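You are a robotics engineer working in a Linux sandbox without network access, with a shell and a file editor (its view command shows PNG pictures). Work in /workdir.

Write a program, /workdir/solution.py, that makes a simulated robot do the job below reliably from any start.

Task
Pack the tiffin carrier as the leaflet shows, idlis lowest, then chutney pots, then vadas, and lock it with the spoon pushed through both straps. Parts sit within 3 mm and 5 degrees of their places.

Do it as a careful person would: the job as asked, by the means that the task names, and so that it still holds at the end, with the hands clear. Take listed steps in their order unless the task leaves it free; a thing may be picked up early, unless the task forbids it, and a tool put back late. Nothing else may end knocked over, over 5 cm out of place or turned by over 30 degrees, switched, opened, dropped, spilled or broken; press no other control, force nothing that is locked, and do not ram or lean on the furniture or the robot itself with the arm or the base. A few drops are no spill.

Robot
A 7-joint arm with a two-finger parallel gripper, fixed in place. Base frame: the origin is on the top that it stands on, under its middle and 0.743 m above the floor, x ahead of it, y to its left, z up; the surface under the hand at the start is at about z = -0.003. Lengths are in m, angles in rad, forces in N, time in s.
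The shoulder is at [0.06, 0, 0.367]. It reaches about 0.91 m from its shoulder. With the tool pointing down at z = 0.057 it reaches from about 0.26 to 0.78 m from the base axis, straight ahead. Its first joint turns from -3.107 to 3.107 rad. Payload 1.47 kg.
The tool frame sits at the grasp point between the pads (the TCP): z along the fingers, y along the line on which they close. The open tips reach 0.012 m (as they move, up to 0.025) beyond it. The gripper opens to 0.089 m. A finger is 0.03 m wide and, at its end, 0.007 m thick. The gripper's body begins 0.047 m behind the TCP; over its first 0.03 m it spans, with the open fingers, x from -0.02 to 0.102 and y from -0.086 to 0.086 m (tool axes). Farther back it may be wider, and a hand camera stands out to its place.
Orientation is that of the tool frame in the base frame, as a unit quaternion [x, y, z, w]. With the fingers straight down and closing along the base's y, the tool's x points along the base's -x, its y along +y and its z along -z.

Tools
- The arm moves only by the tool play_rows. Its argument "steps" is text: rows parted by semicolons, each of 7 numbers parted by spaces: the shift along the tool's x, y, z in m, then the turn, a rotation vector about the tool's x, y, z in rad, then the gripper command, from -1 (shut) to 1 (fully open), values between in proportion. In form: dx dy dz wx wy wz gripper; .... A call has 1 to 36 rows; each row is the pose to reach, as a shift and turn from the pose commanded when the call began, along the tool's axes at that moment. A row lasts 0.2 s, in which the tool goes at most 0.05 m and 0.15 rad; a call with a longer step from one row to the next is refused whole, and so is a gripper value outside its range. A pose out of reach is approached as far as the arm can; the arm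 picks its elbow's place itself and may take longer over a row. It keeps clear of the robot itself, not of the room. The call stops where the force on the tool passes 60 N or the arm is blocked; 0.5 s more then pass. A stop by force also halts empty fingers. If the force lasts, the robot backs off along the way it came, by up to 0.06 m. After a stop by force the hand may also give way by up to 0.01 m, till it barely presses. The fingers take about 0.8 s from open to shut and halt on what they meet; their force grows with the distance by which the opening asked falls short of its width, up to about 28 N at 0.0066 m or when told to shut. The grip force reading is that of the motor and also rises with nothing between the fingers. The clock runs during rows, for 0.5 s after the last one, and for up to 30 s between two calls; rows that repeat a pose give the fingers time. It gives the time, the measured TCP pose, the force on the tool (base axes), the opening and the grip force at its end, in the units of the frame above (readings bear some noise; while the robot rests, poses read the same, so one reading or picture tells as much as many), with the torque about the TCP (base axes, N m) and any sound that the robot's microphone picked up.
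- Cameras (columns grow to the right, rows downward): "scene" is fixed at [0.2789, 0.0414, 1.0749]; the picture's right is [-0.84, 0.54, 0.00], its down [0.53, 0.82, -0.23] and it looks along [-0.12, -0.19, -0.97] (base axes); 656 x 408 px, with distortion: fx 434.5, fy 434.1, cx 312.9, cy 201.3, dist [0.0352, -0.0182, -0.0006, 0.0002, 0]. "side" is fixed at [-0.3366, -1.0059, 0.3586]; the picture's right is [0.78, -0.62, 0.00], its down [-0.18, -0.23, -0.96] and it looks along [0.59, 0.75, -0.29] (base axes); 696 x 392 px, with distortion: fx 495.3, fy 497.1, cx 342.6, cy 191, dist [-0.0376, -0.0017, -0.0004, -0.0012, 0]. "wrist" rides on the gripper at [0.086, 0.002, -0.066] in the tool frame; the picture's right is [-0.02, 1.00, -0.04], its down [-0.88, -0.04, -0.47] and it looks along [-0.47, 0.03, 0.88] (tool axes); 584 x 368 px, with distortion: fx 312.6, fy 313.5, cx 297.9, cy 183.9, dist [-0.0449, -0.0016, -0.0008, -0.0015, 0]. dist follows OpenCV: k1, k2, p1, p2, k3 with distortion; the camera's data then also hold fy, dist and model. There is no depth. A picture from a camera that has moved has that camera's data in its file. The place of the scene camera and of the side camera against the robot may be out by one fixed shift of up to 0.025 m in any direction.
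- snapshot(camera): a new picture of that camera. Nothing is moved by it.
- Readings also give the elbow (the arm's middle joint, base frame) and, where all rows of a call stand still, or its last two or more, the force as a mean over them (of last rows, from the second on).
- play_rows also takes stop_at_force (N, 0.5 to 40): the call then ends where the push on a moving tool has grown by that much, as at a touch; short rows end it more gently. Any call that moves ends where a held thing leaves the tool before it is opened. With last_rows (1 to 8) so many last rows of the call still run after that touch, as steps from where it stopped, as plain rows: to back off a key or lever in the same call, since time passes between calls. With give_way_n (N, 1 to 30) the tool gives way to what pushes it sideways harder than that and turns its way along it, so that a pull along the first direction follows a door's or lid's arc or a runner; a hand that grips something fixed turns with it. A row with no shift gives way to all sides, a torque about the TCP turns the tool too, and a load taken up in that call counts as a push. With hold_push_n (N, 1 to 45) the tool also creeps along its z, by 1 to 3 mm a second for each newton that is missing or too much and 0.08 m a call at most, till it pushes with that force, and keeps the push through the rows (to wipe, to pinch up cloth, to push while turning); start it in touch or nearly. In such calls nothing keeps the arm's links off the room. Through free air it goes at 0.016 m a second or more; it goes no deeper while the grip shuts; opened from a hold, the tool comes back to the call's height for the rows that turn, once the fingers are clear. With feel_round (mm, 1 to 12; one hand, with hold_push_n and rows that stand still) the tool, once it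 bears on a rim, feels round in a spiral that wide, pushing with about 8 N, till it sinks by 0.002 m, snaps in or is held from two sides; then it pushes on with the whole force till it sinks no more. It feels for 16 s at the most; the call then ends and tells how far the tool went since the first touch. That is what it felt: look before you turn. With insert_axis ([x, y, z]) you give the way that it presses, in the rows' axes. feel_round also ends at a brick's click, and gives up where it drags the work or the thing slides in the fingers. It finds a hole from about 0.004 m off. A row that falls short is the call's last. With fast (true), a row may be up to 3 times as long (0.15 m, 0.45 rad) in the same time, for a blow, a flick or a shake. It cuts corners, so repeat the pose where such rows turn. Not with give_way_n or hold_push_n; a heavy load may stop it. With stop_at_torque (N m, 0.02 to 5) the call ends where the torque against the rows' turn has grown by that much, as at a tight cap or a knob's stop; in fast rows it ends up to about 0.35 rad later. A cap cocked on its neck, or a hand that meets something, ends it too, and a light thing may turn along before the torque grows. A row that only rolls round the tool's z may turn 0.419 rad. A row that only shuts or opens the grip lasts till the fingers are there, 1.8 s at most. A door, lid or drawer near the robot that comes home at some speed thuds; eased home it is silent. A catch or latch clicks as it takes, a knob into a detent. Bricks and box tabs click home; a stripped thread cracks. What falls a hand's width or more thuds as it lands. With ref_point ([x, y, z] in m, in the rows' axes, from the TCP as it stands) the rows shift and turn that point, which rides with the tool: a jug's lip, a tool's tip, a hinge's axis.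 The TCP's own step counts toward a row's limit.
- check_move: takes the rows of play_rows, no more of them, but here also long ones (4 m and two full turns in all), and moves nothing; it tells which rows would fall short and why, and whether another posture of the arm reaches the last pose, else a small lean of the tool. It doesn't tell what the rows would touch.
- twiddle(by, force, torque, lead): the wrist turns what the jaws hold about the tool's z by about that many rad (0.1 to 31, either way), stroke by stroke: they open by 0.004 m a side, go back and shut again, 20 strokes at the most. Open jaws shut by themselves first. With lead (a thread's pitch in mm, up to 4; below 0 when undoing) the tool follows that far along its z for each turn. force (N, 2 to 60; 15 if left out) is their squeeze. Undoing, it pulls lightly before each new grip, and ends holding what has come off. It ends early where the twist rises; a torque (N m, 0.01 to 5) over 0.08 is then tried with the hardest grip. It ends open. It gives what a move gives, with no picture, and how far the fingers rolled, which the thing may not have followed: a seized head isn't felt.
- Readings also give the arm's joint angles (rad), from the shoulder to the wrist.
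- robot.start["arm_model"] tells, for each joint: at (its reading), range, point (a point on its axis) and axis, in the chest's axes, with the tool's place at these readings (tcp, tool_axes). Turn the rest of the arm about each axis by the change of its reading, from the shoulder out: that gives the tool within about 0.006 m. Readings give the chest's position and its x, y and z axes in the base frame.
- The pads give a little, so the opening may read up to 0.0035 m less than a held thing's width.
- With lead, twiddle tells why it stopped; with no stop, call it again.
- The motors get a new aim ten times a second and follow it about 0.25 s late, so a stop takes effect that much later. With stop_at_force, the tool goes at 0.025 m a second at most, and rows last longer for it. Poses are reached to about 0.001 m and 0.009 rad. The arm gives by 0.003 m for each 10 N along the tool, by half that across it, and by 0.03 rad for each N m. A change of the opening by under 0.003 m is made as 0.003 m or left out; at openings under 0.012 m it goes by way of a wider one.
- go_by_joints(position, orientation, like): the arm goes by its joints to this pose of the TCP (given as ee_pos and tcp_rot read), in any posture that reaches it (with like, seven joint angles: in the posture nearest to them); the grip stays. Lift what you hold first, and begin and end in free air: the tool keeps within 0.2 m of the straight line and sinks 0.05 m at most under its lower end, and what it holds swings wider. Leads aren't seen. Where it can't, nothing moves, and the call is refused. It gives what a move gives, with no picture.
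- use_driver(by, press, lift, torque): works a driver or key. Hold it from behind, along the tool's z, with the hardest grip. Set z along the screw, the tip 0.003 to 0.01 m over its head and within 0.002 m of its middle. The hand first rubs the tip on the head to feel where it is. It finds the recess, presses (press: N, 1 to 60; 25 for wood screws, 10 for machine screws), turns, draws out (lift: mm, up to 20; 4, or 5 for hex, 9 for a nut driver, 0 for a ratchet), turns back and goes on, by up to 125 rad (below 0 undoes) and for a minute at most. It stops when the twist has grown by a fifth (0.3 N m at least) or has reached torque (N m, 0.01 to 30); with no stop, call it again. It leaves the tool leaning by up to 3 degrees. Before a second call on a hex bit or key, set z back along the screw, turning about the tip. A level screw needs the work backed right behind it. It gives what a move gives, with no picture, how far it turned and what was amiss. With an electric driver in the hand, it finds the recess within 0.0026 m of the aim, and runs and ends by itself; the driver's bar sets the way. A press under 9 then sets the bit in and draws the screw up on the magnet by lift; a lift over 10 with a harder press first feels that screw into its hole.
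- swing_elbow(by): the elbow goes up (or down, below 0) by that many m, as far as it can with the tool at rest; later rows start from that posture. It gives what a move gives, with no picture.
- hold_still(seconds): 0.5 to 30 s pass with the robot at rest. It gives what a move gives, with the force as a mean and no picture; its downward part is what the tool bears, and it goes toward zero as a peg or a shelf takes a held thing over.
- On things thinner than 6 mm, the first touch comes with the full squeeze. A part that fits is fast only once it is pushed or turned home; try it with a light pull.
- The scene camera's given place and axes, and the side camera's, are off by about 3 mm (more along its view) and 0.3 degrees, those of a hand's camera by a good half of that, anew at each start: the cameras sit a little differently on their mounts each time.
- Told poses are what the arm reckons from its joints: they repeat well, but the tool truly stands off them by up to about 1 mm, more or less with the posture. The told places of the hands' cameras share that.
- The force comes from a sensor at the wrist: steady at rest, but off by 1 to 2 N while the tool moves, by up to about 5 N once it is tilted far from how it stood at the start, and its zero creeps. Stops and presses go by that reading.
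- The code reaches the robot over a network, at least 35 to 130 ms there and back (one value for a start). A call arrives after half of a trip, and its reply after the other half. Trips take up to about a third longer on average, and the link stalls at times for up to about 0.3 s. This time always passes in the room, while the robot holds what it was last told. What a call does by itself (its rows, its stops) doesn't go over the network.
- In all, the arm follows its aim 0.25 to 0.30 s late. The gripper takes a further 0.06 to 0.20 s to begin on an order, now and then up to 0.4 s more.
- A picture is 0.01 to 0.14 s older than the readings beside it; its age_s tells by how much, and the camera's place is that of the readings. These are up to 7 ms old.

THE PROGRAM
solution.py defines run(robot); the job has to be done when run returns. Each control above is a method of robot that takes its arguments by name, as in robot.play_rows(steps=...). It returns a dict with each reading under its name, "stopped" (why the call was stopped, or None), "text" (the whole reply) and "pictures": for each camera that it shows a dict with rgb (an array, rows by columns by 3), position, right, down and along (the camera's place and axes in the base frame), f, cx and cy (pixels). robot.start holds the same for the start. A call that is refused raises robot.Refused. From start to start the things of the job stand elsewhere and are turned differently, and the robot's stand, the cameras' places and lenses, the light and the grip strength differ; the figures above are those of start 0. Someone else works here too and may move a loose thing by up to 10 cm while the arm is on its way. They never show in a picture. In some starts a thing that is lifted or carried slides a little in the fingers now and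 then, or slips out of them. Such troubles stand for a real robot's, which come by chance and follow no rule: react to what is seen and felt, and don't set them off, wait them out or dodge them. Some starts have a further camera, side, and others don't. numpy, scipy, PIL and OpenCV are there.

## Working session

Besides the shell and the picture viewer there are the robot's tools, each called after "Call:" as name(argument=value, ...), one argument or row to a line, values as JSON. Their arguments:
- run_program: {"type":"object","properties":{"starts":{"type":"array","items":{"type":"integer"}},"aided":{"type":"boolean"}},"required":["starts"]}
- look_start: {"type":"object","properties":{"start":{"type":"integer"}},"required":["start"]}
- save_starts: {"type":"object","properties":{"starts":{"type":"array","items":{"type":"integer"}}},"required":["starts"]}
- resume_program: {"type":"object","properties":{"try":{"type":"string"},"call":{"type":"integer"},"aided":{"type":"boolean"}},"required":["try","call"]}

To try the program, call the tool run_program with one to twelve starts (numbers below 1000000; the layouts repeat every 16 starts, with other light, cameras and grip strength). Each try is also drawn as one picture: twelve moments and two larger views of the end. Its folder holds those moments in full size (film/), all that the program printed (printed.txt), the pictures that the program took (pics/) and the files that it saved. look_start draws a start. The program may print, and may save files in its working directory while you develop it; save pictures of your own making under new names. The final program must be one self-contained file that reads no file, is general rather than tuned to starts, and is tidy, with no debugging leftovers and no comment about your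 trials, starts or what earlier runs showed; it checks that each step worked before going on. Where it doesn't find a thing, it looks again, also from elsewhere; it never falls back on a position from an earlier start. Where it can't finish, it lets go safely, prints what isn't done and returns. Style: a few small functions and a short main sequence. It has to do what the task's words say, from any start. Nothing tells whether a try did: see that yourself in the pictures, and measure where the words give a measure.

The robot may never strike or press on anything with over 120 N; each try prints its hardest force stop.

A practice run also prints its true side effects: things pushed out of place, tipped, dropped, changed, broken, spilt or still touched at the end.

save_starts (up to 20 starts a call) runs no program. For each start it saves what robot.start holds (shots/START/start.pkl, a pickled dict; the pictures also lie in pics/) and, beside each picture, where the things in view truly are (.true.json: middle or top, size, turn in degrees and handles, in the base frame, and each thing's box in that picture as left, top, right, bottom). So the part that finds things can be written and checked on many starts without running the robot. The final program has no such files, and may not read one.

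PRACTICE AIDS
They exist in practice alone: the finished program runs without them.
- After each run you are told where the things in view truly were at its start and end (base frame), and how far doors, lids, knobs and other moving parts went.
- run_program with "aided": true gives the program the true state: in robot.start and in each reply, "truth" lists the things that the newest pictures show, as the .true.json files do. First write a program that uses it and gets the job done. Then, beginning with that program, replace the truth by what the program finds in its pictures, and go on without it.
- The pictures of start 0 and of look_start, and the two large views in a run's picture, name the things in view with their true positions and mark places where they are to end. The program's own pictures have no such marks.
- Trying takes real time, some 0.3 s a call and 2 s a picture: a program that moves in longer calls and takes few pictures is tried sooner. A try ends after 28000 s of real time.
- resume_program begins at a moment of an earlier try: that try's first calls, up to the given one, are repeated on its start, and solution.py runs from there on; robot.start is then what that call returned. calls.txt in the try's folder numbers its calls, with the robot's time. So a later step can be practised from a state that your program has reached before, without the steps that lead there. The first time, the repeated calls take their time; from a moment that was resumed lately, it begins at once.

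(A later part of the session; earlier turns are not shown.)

View /workdir/v/sc0.png

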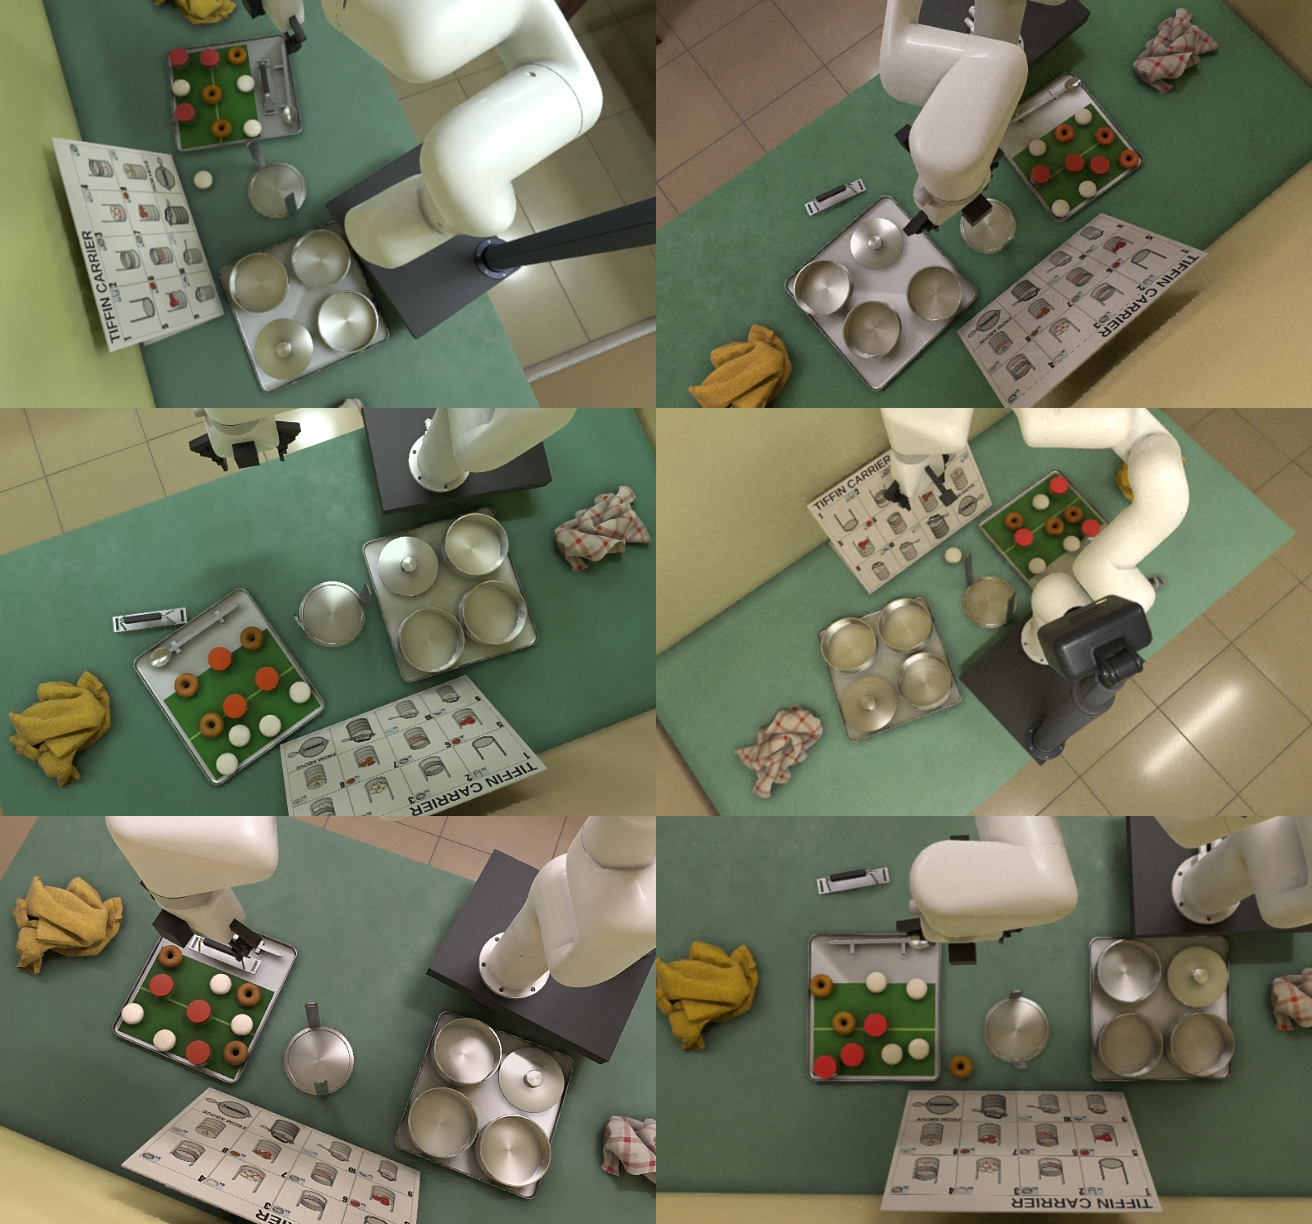

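View /workdir/v/sc1.png

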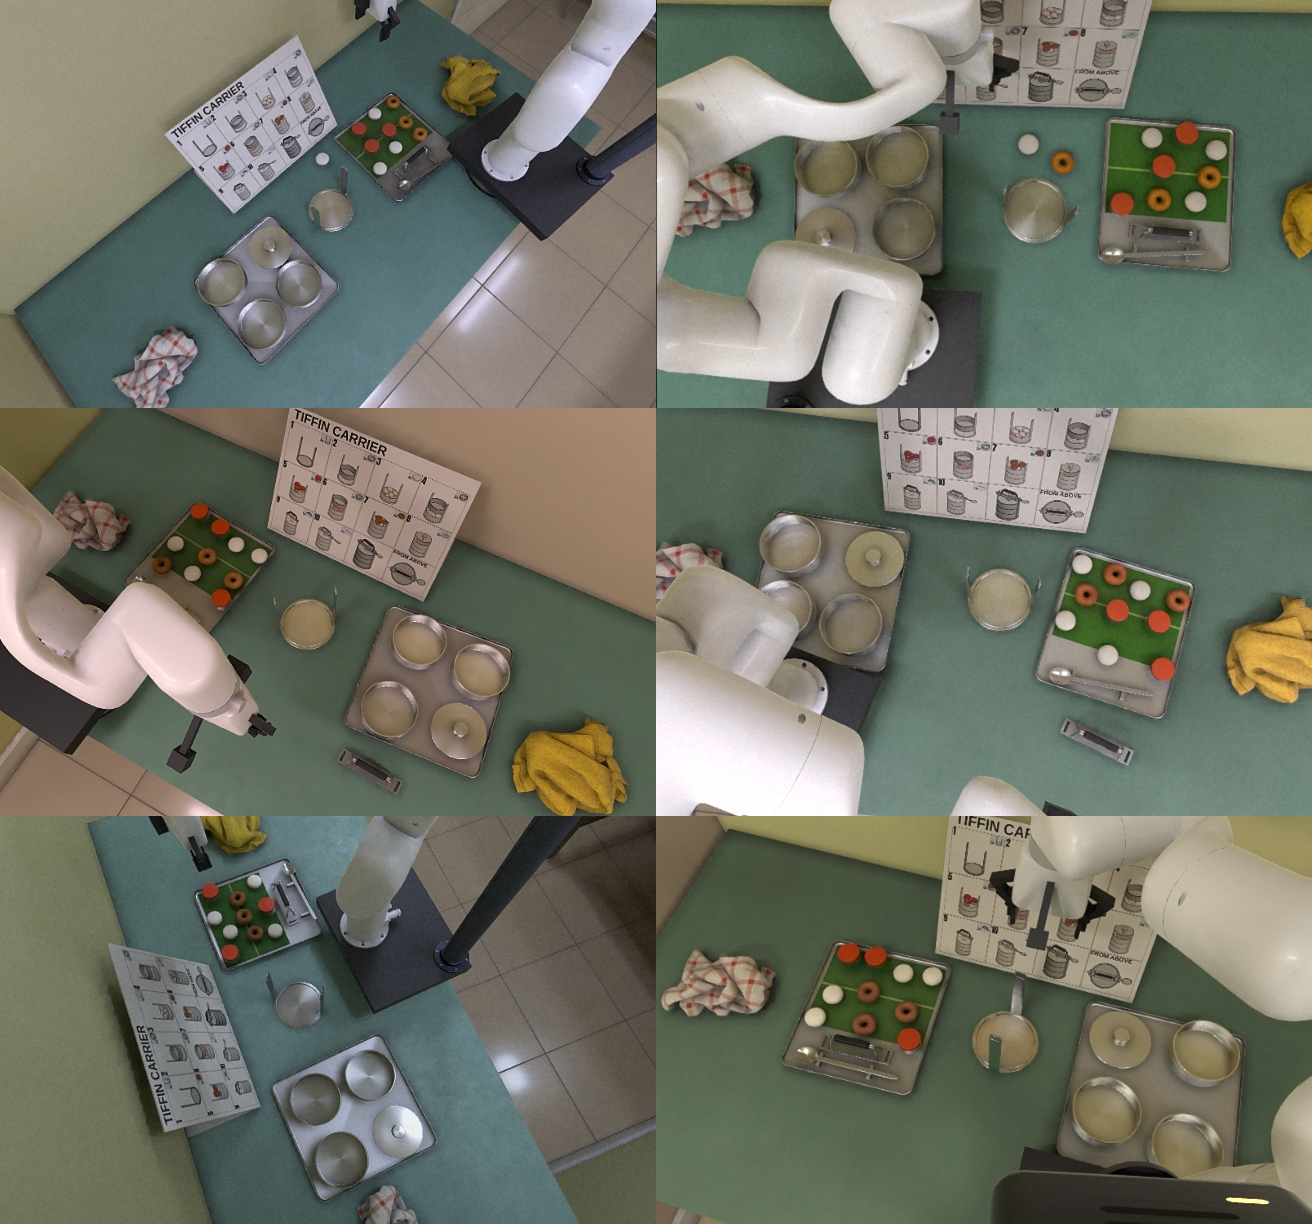

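View /workdir/v/sc2.png

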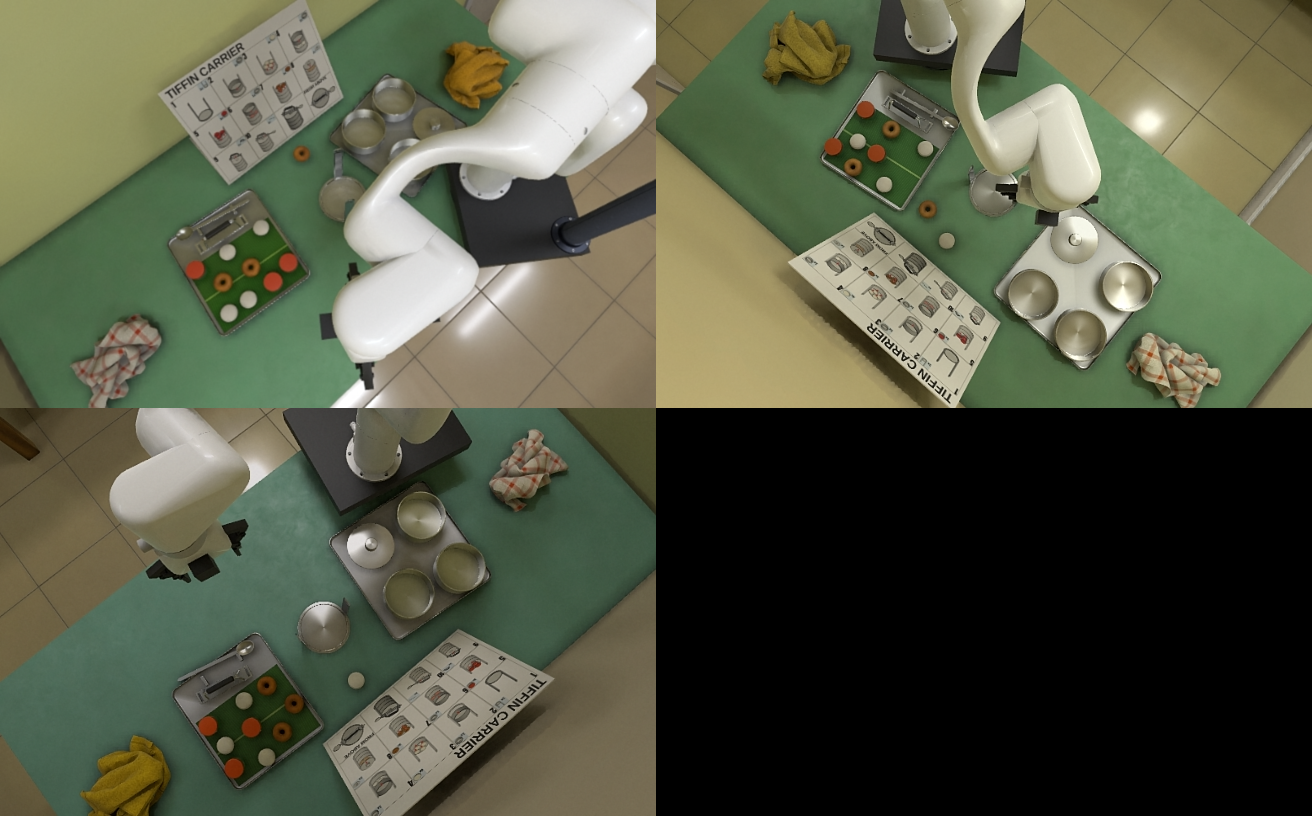

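```bash
cd /workdir; cat > lib0.py <<'EOF'
import numpy as np, cv2, pickle, json
from scipy.spatial.transform import Rotation as Rot

def K(c): return np.array([[c['f'],0,c['cx']],[0,c.get('fy',c['f']),c['cy']],[0,0,1.]])
def axes(c):
    A=np.array([c['right'],c['down'],c['along']],float)
    u,_,v=np.linalg.svd(A); return u@v
def proj(c,P):
    P=np.asarray(P,float); q=(P-np.asarray(c['position']))@axes(c).T
    x=q[...,0]/q[...,2]; y=q[...,1]/q[...,2]
    k1,k2,p1,p2,k3=c['dist']; r=x*x+y*y; g=1+k1*r+k2*r*r+k3*r**3
    xd=x*g+2*p1*x*y+p2*(r+2*x*x); yd=y*g+p1*(r+2*y*y)+2*p2*x*y
    return np.stack([c['f']*xd+c['cx'],c['fy']*yd+c['cy']],-1)
def rays(c,uv):
    uv=np.asarray(uv,float).reshape(-1,1,2)
    n=cv2.undistortPoints(uv,K(c),np.asarray(c['dist'],float)).reshape(-1,2)
    return np.c_[n,np.ones(len(n))]@axes(c)
def onz(c,uv,z):
    d=rays(c,uv); p=np.asarray(c['position'])
    return p+d*((z-p[2])/d[:,2:3])
def tri(obs):
    A=np.zeros((3,3));b=np.zeros(3)
    for c,uv in obs:
        d=rays(c,uv)[0]; d/=np.linalg.norm(d); M=np.eye(3)-np.outer(d,d); A+=M; b+=M@np.asarray(c['position'])
    return np.linalg.solve(A,b)
def start(s): return pickle.load(open(f'/workdir/shots/{s}/start.pkl','rb'))
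def truth(s):
    T={}
    for c in start(s)['pictures']:
        for t in json.load(open(f'/workdir/shots/{s}/pics/000_{c}.true.json'))['things']: T[(t['name'],tuple(t['centre']))]=t
    return list(T.values())
EOF
python3 -c "
from lib0 import *
p=start(0)['pictures']
print(tri([(p['scene'],(109,351)),(p['side'],(409,73))]))
print(tri([(p['scene'],(52,138)),(p['side'],(533,85))]))
print(onz(p['scene'],[(172,154),(224,315)],-0.003))
print(onz(p['wrist'],[(150,38),(310,110)],0.015))
"
cat > solution.py <<'EOF'
import numpy as np, pickle
from scipy.spatial.transform import Rotation as Rot
def down(yaw=0., pitch=0.):
    return Rot.from_euler('z',yaw)*Rot.from_euler('y',-pitch)*Rot.from_quat([0,1,0,0])
class Arm:
    def __init__(s,robot):
        s.r=robot; s.last=robot.start; s.p=np.array(s.last['ee_pos']); s.R=Rot.from_quat(s.last['tcp_rot']); s.g=1; s.n=0
    def move(s,p,R=None,step=0.04,**kw):
        R=s.R if R is None else R
        d=s.R.inv().apply(np.array(p)-s.p); w=(s.R.inv()*R).as_rotvec()
        n=max(1,int(np.ceil(max(np.linalg.norm(d)/step,np.linalg.norm(w)/0.14))))
        rows=';'.join(' '.join('%.5f'%v for v in [*(d*i/n),*(w*i/n),s.g]) for i in range(1,n+1))
        s.last=s.r.play_rows(steps=rows,**kw); s.p=np.array(p,float); s.R=R
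        print('move',np.round(p,4),'\n',s.last['text'],list(s.last['pictures']),list(s.last))
    def snap(s,cam='wrist'):
        o=s.r.snapshot(camera=cam); print(o['text'], list(o))
def run(robot):
    a=Arm(robot)
    print(robot.start.get('truth'))
    d=np.radians
    a.move([0.3,-0.36,0.30],down(0,d(25))); a.snap()
    a.move([0.33,-0.25,0.26],down(0,d(15))); a.snap()
    a.move([0.40,-0.16,0.21],down(d(-20),d(15))); a.snap()
    a.move([0.42,-0.18,0.13],down(d(-20),d(5))); a.snap()
    a.move([0.40,-0.27,0.21],down(d(-20),d(15))); a.snap()
    a.move([0.36,-0.38,0.21],down(d(-20),d(15))); a.snap()
    a.move([0.38,-0.39,0.10],down(d(-20),d(0))); a.snap()
    a.move([0.36,-0.38,0.25],down(d(-20),d(15)))
    a.move([0.07,-0.48,0.25],down(d(-23),0))
    a.move([0.07,-0.48,0.12],down(d(-23),0)); a.snap()
    a.move([0.05,-0.47,0.10],down(d(-23),d(30))); a.snap()
    a.move([0.09,-0.49,0.12],down(d(-23),d(-28))); a.snap()
    a.move([0.2,-0.40,0.25],down(d(90),d(20))); a.snap()
    a.move([0.21,-0.36,0.18],down(d(90),d(40))); a.snap()
    a.snap('scene'); a.snap('side')
EOF
```

```text
[ 0.6151651  -0.08208316  0.28154046]
[ 0.5292278  -0.48982258  0.28280817]
[[ 0.38053553 -0.47617142 -0.003     ]
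 [ 0.47232126 -0.0513609  -0.003     ]]
[[-0.00910706 -0.56545592  0.015     ]
 [ 0.07857575 -0.38645479  0.015     ]]
```

```bash
cd /workdir; sed -i 's/d(-20)/d(-12)/g' solution.py
```

```text
(no output)
```

Call:
run_program(
  starts=[0],
  aided=true,
)

```text
start 0: the program ran to its end; ended at 27 s after 28 calls; force stops 0; side effects: none; picture: runs/002_start0/film.png
truly, at the start (base frame, m): tiffin frame middle [0.207, -0.243, 0.09], turned 92.0 degrees; tiffin tin middle [0.211, -0.036, 0.025], turned 81.0 degrees; tiffin tin middle [0.359, -0.068, 0.025], turned 123.0 degrees; tiffin tin middle [0.236, 0.112, 0.025], turned 77.0 degrees; tiffin lid middle [0.391, 0.086, 0.016], turned -177.0 degrees; idli middle [0.349, -0.362, 0.007], turned 166.0 degrees; idli middle [0.176, -0.411, 0.012], turned -160.0 degrees; idli middle [0.126, -0.527, 0.012], turned -76.0 degrees; idli middle [0.274, -0.607, 0.012], turned -150.0 degrees; chutney pot middle [0.299, -0.531, 0.017], turned -64.0 degrees; chutney pot middle [0.236, -0.675, 0.017], turned -174.0 degrees; chutney pot middle [0.17, -0.63, 0.017], turned -138.0 degrees; vada middle [0.242, -0.453, 0.012], turned 174.0 degrees; vada middle [0.215, -0.548, 0.012], turned 16.0 degrees; vada middle [0.104, -0.608, 0.012], turned 32.0 degrees; tiffin handle middle [0.084, -0.494, 0.027], turned 67.0 degrees
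truly, at the end (base frame, m): tiffin frame middle [0.207, -0.243, 0.09], turned 92.0 degrees; tiffin tin middle [0.211, -0.036, 0.025], turned 81.0 degrees; tiffin tin middle [0.359, -0.068, 0.025], turned 123.0 degrees; tiffin tin middle [0.236, 0.112, 0.025], turned 77.0 degrees; tiffin lid middle [0.391, 0.086, 0.016], turned -177.0 degrees; idli middle [0.349, -0.362, 0.007], turned 166.0 degrees; idli middle [0.176, -0.411, 0.012], turned -160.0 degrees; idli middle [0.126, -0.527, 0.012], turned -76.0 degrees; idli middle [0.274, -0.607, 0.012], turned -150.0 degrees; chutney pot middle [0.299, -0.531, 0.017], turned -64.0 degrees; chutney pot middle [0.236, -0.675, 0.017], turned -174.0 degrees; chutney pot middle [0.17, -0.63, 0.017], turned -138.0 degrees; vada middle [0.242, -0.453, 0.012], turned 174.0 degrees; vada middle [0.215, -0.548, 0.012], turned 16.0 degrees; vada middle [0.104, -0.608, 0.012], turned 32.0 degrees; tiffin handle middle [0.084, -0.494, 0.027], turned 67.0 degrees
 'joint angles', 'elbow', "joints allow a turn about the tool's z of", 'chest position', 'chest axes', 'truth', 'pictures']
taken ['stopped', 'text', 'taken', 'truth', 'pictures']
move [ 0.09 -0.49  0.12] 
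 time_s: 21.7
ee_pos: [0.0891, -0.4895, 0.1196]
tcp_rot: [0.192, 0.952, 0.048, -0.235]
force: [0.2, -0.1, -0.4]
moment: [0.01, 0.03, 0.0]
finger_gap: 0.0887
finger_force: 0.0
joint angles: [-1.333, 0.585, -0.023, 1.873, -0.449, 1.025, 2.485]
elbow: [0.107, -0.2, 0.582]
joints allow a turn about the tool's z of: [1.571, -5.934]
chest position: [-0.0, -0.0, 0.3669]
chest axes: [[1.0, 0.0, 0.0], [0.0, 1.0, 0.0], [0.0, 0.0, 1.0]] [] ['stopped', 'text', 'time_s', 'ee_pos', 'tcp_rot', 'force', 'moment', 'finger_gap', 'finger_force', 'joint angles', 'elbow', "joints allow a turn about the tool's z of", 'chest position', 'chest axes', 'truth', 'pictures']
taken ['stopped', 'text', 'taken', 'truth', 'pictures']
move [ 0.2  -0.4   0.25] 
 time_s: 25.3
ee_pos: [0.1997, -0.3992, 0.2502]
tcp_rot: [0.697, -0.697, -0.12, -0.122]
force: [0.2, 0.1, -0.2]
moment: [0.0, 0.03, 0.0]
finger_gap: 0.0887
finger_force: 0.0
joint angles: [-1.7, 0.209, 0.438, 2.005, 0.019, 1.274, 0.309]
elbow: [0.0679, -0.1089, 0.644]
joints allow a turn about the tool's z of: [2.793, -4.189]
chest position: [-0.0, -0.0, 0.3669]
chest axes: [[1.0, 0.0, 0.0], [0.0, 1.0, 0.0], [0.0, 0.0, 1.0]] [] ['stopped', 'text', 'time_s', 'ee_pos', 'tcp_rot', 'force', 'moment', 'finger_gap', 'finger_force', 'joint angles', 'elbow', "joints allow a turn about the tool's z of", 'chest position', 'chest axes', 'truth', 'pictures']
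taken ['stopped', 'text', 'taken', 'truth', 'pictures']
move [ 0.21 -0.36  0.18] 
 time_s: 26.6
ee_pos: [0.21, -0.36, 0.1807]
tcp_rot: [-0.664, 0.665, 0.243, 0.241]
force: [0.3, 0.1, 0.0]
moment: [-0.01, 0.0, 0.04]
finger_gap: 0.0887
finger_force: 0.0
joint angles: [-1.642, 0.517, 0.403, 1.869, 0.028, 1.457, 0.34]
elbow: [0.0671, -0.188, 0.598]
joints allow a turn about the tool's z of: [2.967, -4.363]
chest position: [-0.0, -0.0, 0.3669]
chest axes: [[1.0, 0.0, 0.0], [0.0, 1.0, 0.0], [0.0, 0.0, 1.0]] [] ['stopped', 'text', 'time_s', 'ee_pos', 'tcp_rot', 'force', 'moment', 'finger_gap', 'finger_force', 'joint angles', 'elbow', "joints allow a turn about the tool's z of", 'chest position', 'chest axes', 'truth', 'pictures']
taken ['stopped', 'text', 'taken', 'truth', 'pictures']
taken ['stopped', 'text', 'taken', 'truth', 'pictures']
taken ['stopped', 'text', 'taken', 'truth', 'pictures']
```

```bash
cd /workdir; ls -R runs; head -c 1500 runs/002_start0/printed.txt; cat runs/002_start0/calls.txt | cut -c1-200
```

```text
runs:
002_start0

runs/002_start0:
calls.txt
film
film.png
pics
printed.txt
solution.py

runs/002_start0/film:
00_0s.png
01_5s.png
02_5s.png
03_11s.png
04_11s.png
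05_17s.png
06_17s.png
07_25s.png
08_25s.png
09_27s.png
10_27s.png
11_27s.png

runs/002_start0/pics:
000_scene.json
000_scene.png
000_side.json
000_side.png
000_wrist.json
000_wrist.png
002_wrist.json
002_wrist.png
004_wrist.json
004_wrist.png
007_wrist.json
007_wrist.png
009_wrist.json
009_wrist.png
011_wrist.json
011_wrist.png
013_wrist.json
013_wrist.png
016_wrist.json
016_wrist.png
021_wrist.json
021_wrist.png
023_wrist.json
023_wrist.png
025_wrist.json
025_wrist.png
028_wrist.json
028_wrist.png
030_wrist.json
030_wrist.png
031_scene.json
031_scene.png
032_side.json
032_side.png
[{'name': 'tiffin frame', 'centre': [0.207, -0.243, 0.09], 'size': [0.145, 0.145, 0.187], 'yaw': 92.0, 'tilt': 0, 'foot_top_z': [-0.003, 0.184]}, {'name': 'tiffin tin', 'centre': [0.211, -0.036, 0.025], 'size': [0.131, 0.131, 0.049], 'yaw': 81.0, 'tilt': 0, 'foot_top_z': [0.001, 0.05]}, {'name': 'tiffin tin', 'centre': [0.359, -0.068, 0.025], 'size': [0.131, 0.131, 0.049], 'yaw': 123.0, 'tilt': 0, 'foot_top_z': [0.001, 0.05]}, {'name': 'tiffin tin', 'centre': [0.236, 0.112, 0.025], 'size': [0.131, 0.131, 0.049], 'yaw': 77.0, 'tilt': 0, 'foot_top_z': [0.001, 0.05]}, {'name': 'tiffin lid', 'centre': [0.391, 0.086, 0.016], 'size': [0.133, 0.133, 0.03], 'yaw': -177.0, 'tilt': 0, 'foot_top_z': [0.001, 0.031]}, {'name': 'idli', 'centre': [0.349, -0.362, 0.007], 'size': [0.045, 0.045, 0.021], 'yaw': 166.0, 'tilt': 0, 'foot_top_z': [-0.003, 0.018]}, {'name': 'idli', 'centre': [0.176, -0.411, 0.012], 'size': [0.045, 0.045, 0.021], 'yaw': -160.0, 'tilt': 0, 'foot_top_z': [0.001, 0.022]}, {'name': 'idli', 'centre': [0.126, -0.527, 0.012], 'size': [0.045, 0.045, 0.021], 'yaw': -76.0, 'tilt': 0, 'foot_top_z': [0.001, 0.022]}, {'name': 'idli', 'centre': [0.274, -0.607, 0.012], 'size': [0.045, 0.045, 0.021],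 'yaw': -150.0, 'tilt': 0, 'foot_top_z': [0.001, 0.022]}, {'name': 'chutney pot', 'centre': [0.299, -0.531, 0.017], 'size': [0.049, 0.049, 0.032], 'yaw': -64.0, 'tilt': 0, 'foot_top_z': [0.001, 0.033]}, {'name': 'chutney pot', 'centre': [0.236, -0.675, 0.017], 'size': [0.049, 0.049, 0.031 2.1 s play_rows
2 2.2 s snapshot
3 3.6 s play_rows
4 3.6 s snapshot
5 5.0 s play_rows
6 5.1 s snapshot
7 6.3 s play_rows
8 6.3 s snapshot
9 7.8 s play_rows
10 7.8 s snapshot
11 9.8 s play_rows
12 9.8 s snapshot
13 11.0 s play_rows
14 11.1 s snapshot
15 12.5 s play_rows
16 14.8 s play_rows
17 17.0 s play_rows
18 17.1 s snapshot
19 18.6 s play_rows
20 18.7 s snapshot
21 21.7 s play_rows
22 21.7 s snapshot
23 25.3 s play_rows
24 25.4 s snapshot
25 26.6 s play_rows
26 26.7 s snapshot
27 26.7 s snapshot
28 26.8 s snapshot
```

View /workdir/runs/002_start0/film.png

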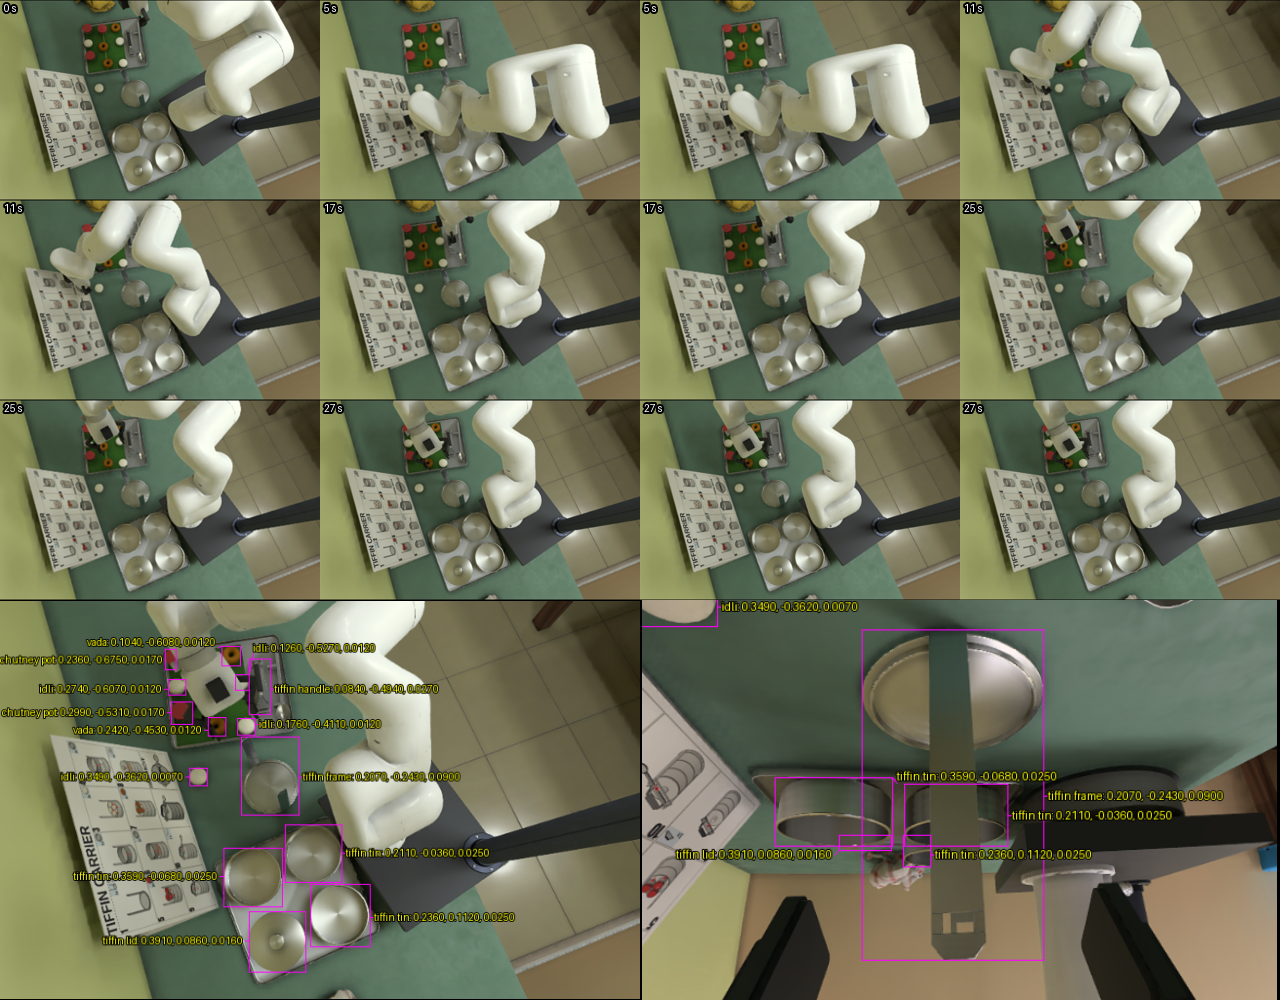

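```bash
cd /workdir; cat > mont.py <<'EOF'
import sys,cv2,numpy as np
# usage: mont.py out cols scale rot files...
out,cols,sc,rot=sys.argv[1],int(sys.argv[2]),float(sys.argv[3]),int(sys.argv[4])
ims=[]
for f in sys.argv[5:]:
    im=cv2.imread(f)
    if rot: im=im[::-1,::-1]
    if ims: im=cv2.resize(im,ims[0].shape[1::-1],interpolation=cv2.INTER_CUBIC)
    else: im=cv2.resize(im,None,fx=sc,fy=sc,interpolation=cv2.INTER_CUBIC if sc>1 else cv2.INTER_AREA)
    im=im.copy(); cv2.putText(im,'/'.join(f.split('/')[-3:]),(3,12),0,0.4,(0,255,255),1)
    ims.append(im)
while len(ims)%cols: ims.append(ims[0]*0)
cv2.imwrite(out,np.vstack([np.hstack(ims[i:i+cols]) for i in range(0,len(ims),cols)]))
EOF
P=runs/002_start0/pics; python3 mont.py v/a.png 2 1.6 1 $P/004_wrist.png $P/007_wrist.png $P/009_wrist.png $P/011_wrist.png $P/013_wrist.png $P/016_wrist.png;  python3 mont.py v/b.png 2 1.6 1 $P/021_wrist.png $P/023_wrist.png $P/025_wrist.png $P/028_wrist.png
```

```text
(no output)
```

View /workdir/v/a.png

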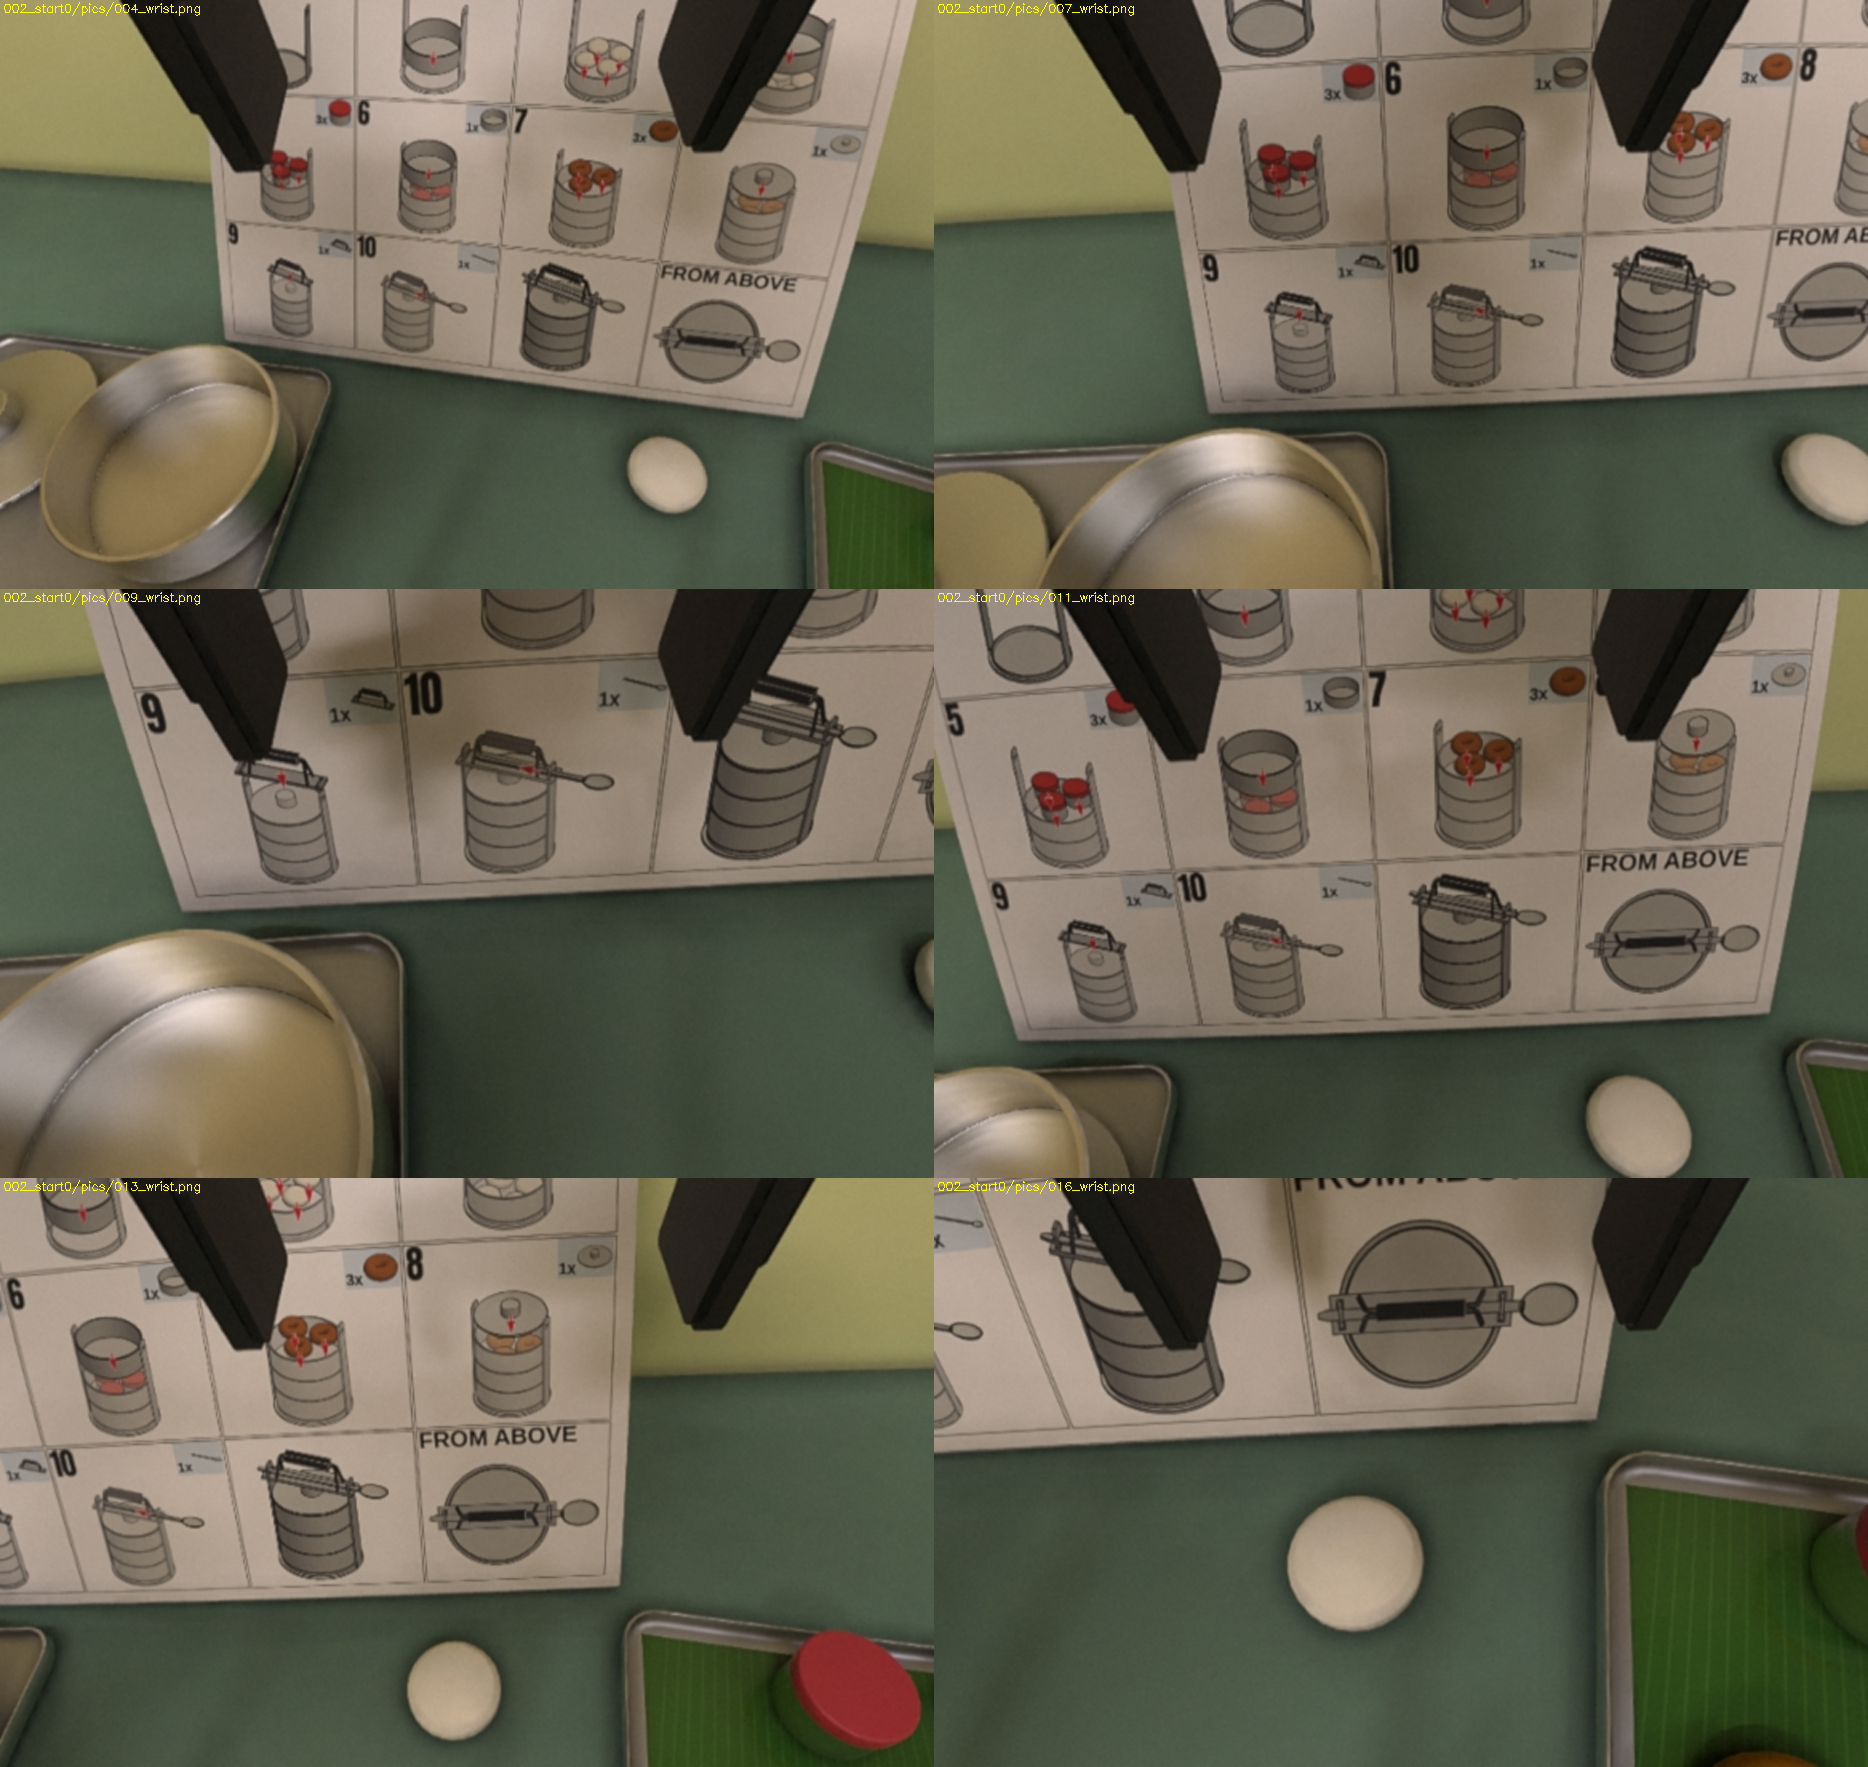

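View /workdir/v/b.png

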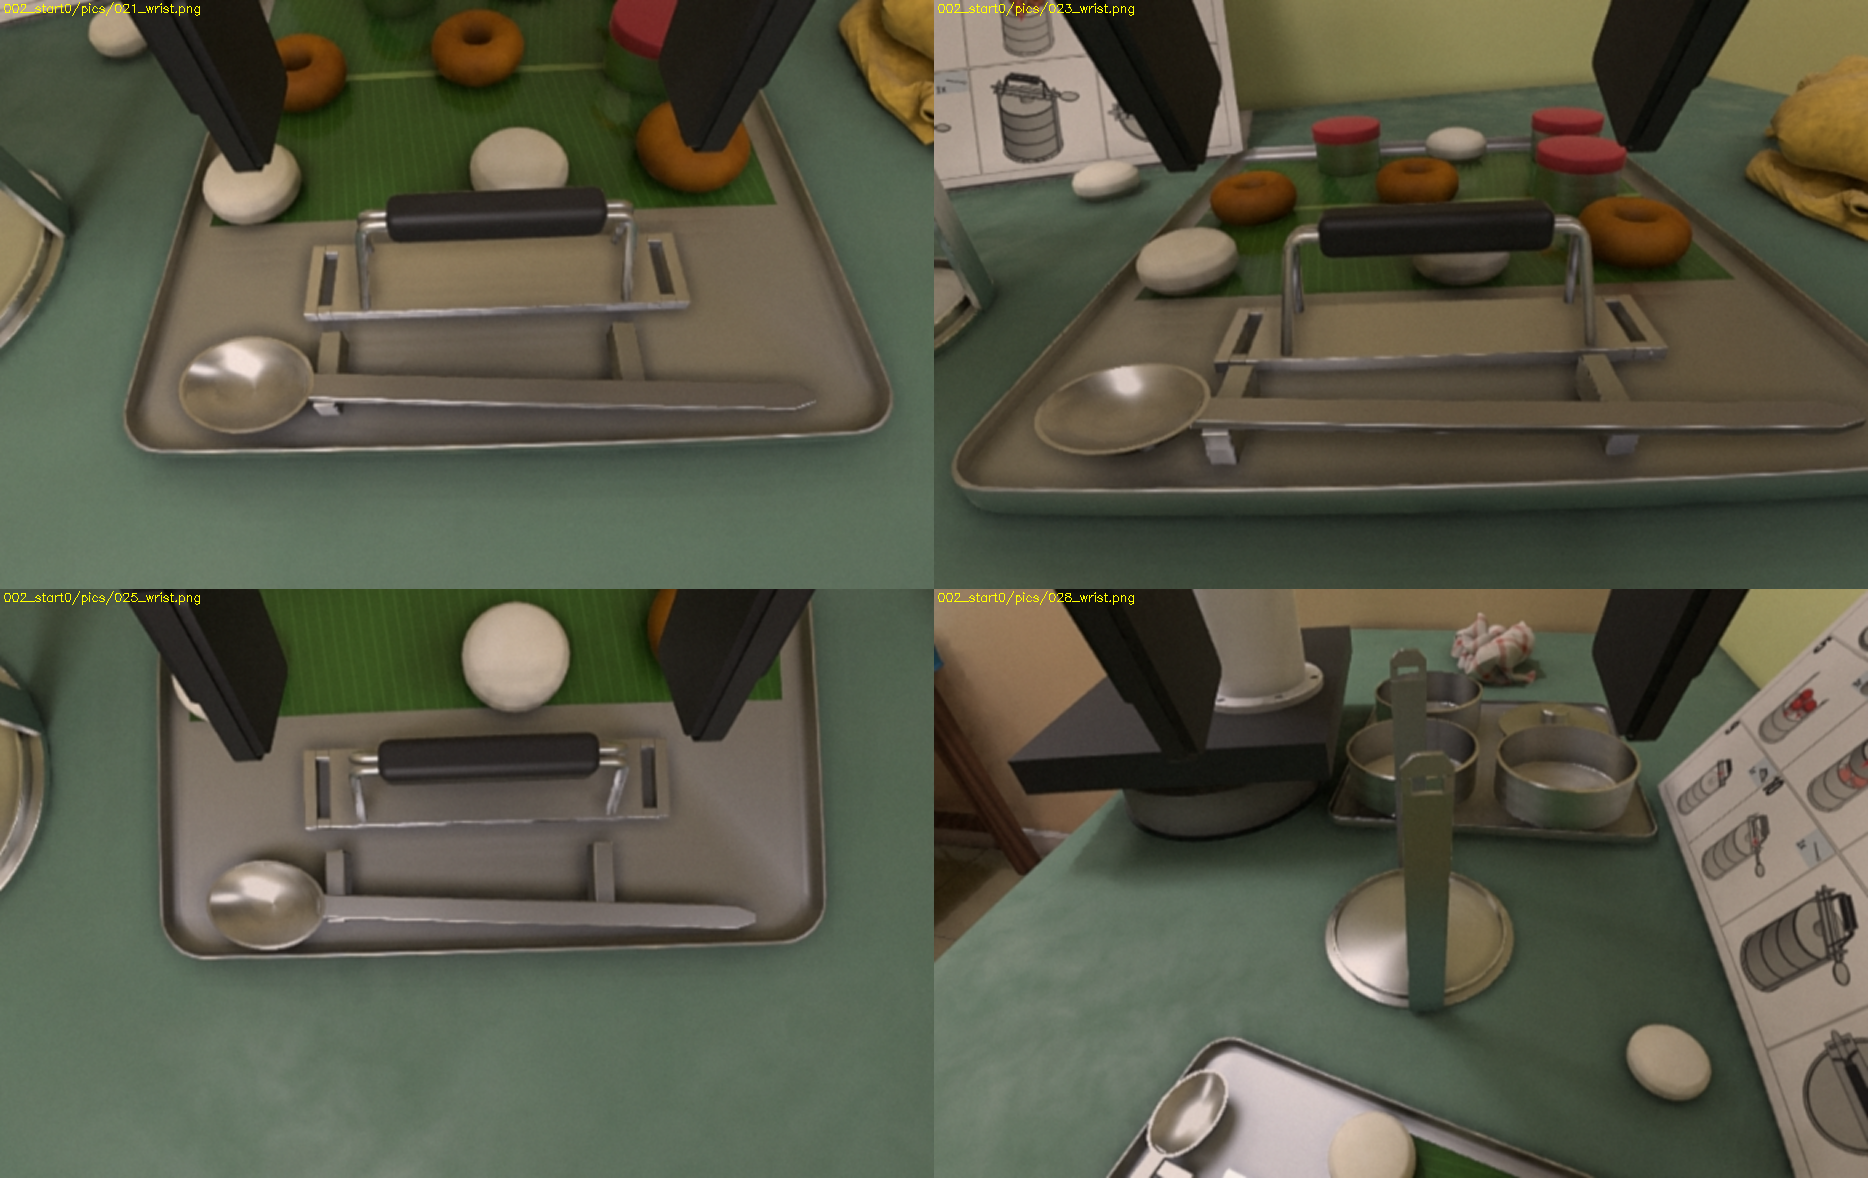

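Call:
save_starts(
  starts=[16,17,18,19,20,21,22,23,24,25,26,27,28,29,30,31,32,37,53,69],
)

```text
shots/16: start.pkl, pics/000_scene.true.json, pics/000_wrist.true.json, pics/000_side.true.json
shots/17: start.pkl, pics/000_scene.true.json, pics/000_wrist.true.json, pics/000_side.true.json
shots/18: start.pkl, pics/000_scene.true.json, pics/000_wrist.true.json, pics/000_side.true.json
shots/19: start.pkl, pics/000_scene.true.json, pics/000_wrist.true.json, pics/000_side.true.json
shots/20: start.pkl, pics/000_scene.true.json, pics/000_wrist.true.json, pics/000_side.true.json
start 21: the simulator could not run this start; take another
shots/22: start.pkl, pics/000_scene.true.json, pics/000_wrist.true.json, pics/000_side.true.json
shots/23: start.pkl, pics/000_scene.true.json, pics/000_wrist.true.json, pics/000_side.true.json
shots/24: start.pkl, pics/000_scene.true.json, pics/000_wrist.true.json, pics/000_side.true.json
shots/25: start.pkl, pics/000_scene.true.json, pics/000_wrist.true.json, pics/000_side.true.json
shots/26: start.pkl, pics/000_scene.true.json, pics/000_wrist.true.json, pics/000_side.true.json
shots/27: start.pkl, pics/000_scene.true.json, pics/000_wrist.true.json, pics/000_side.true.json
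shots/28: start.pkl, pics/000_scene.true.json, pics/000_wrist.true.json, pics/000_side.true.json
shots/29: start.pkl, pics/000_scene.true.json, pics/000_wrist.true.json, pics/000_side.true.json
shots/30: start.pkl, pics/000_scene.true.json, pics/000_wrist.true.json, pics/000_side.true.json
shots/31: start.pkl, pics/000_scene.true.json, pics/000_wrist.true.json, pics/000_side.true.json
shots/32: start.pkl, pics/000_scene.true.json, pics/000_wrist.true.json, pics/000_side.true.json
shots/37: start.pkl, pics/000_scene.true.json, pics/000_wrist.true.json, pics/000_side.true.json
shots/53: start.pkl, pics/000_scene.true.json, pics/000_wrist.true.json, pics/000_side.true.json
shots/69: start.pkl, pics/000_scene.true.json, pics/000_wrist.true.json, pics/000_side.true.json
```

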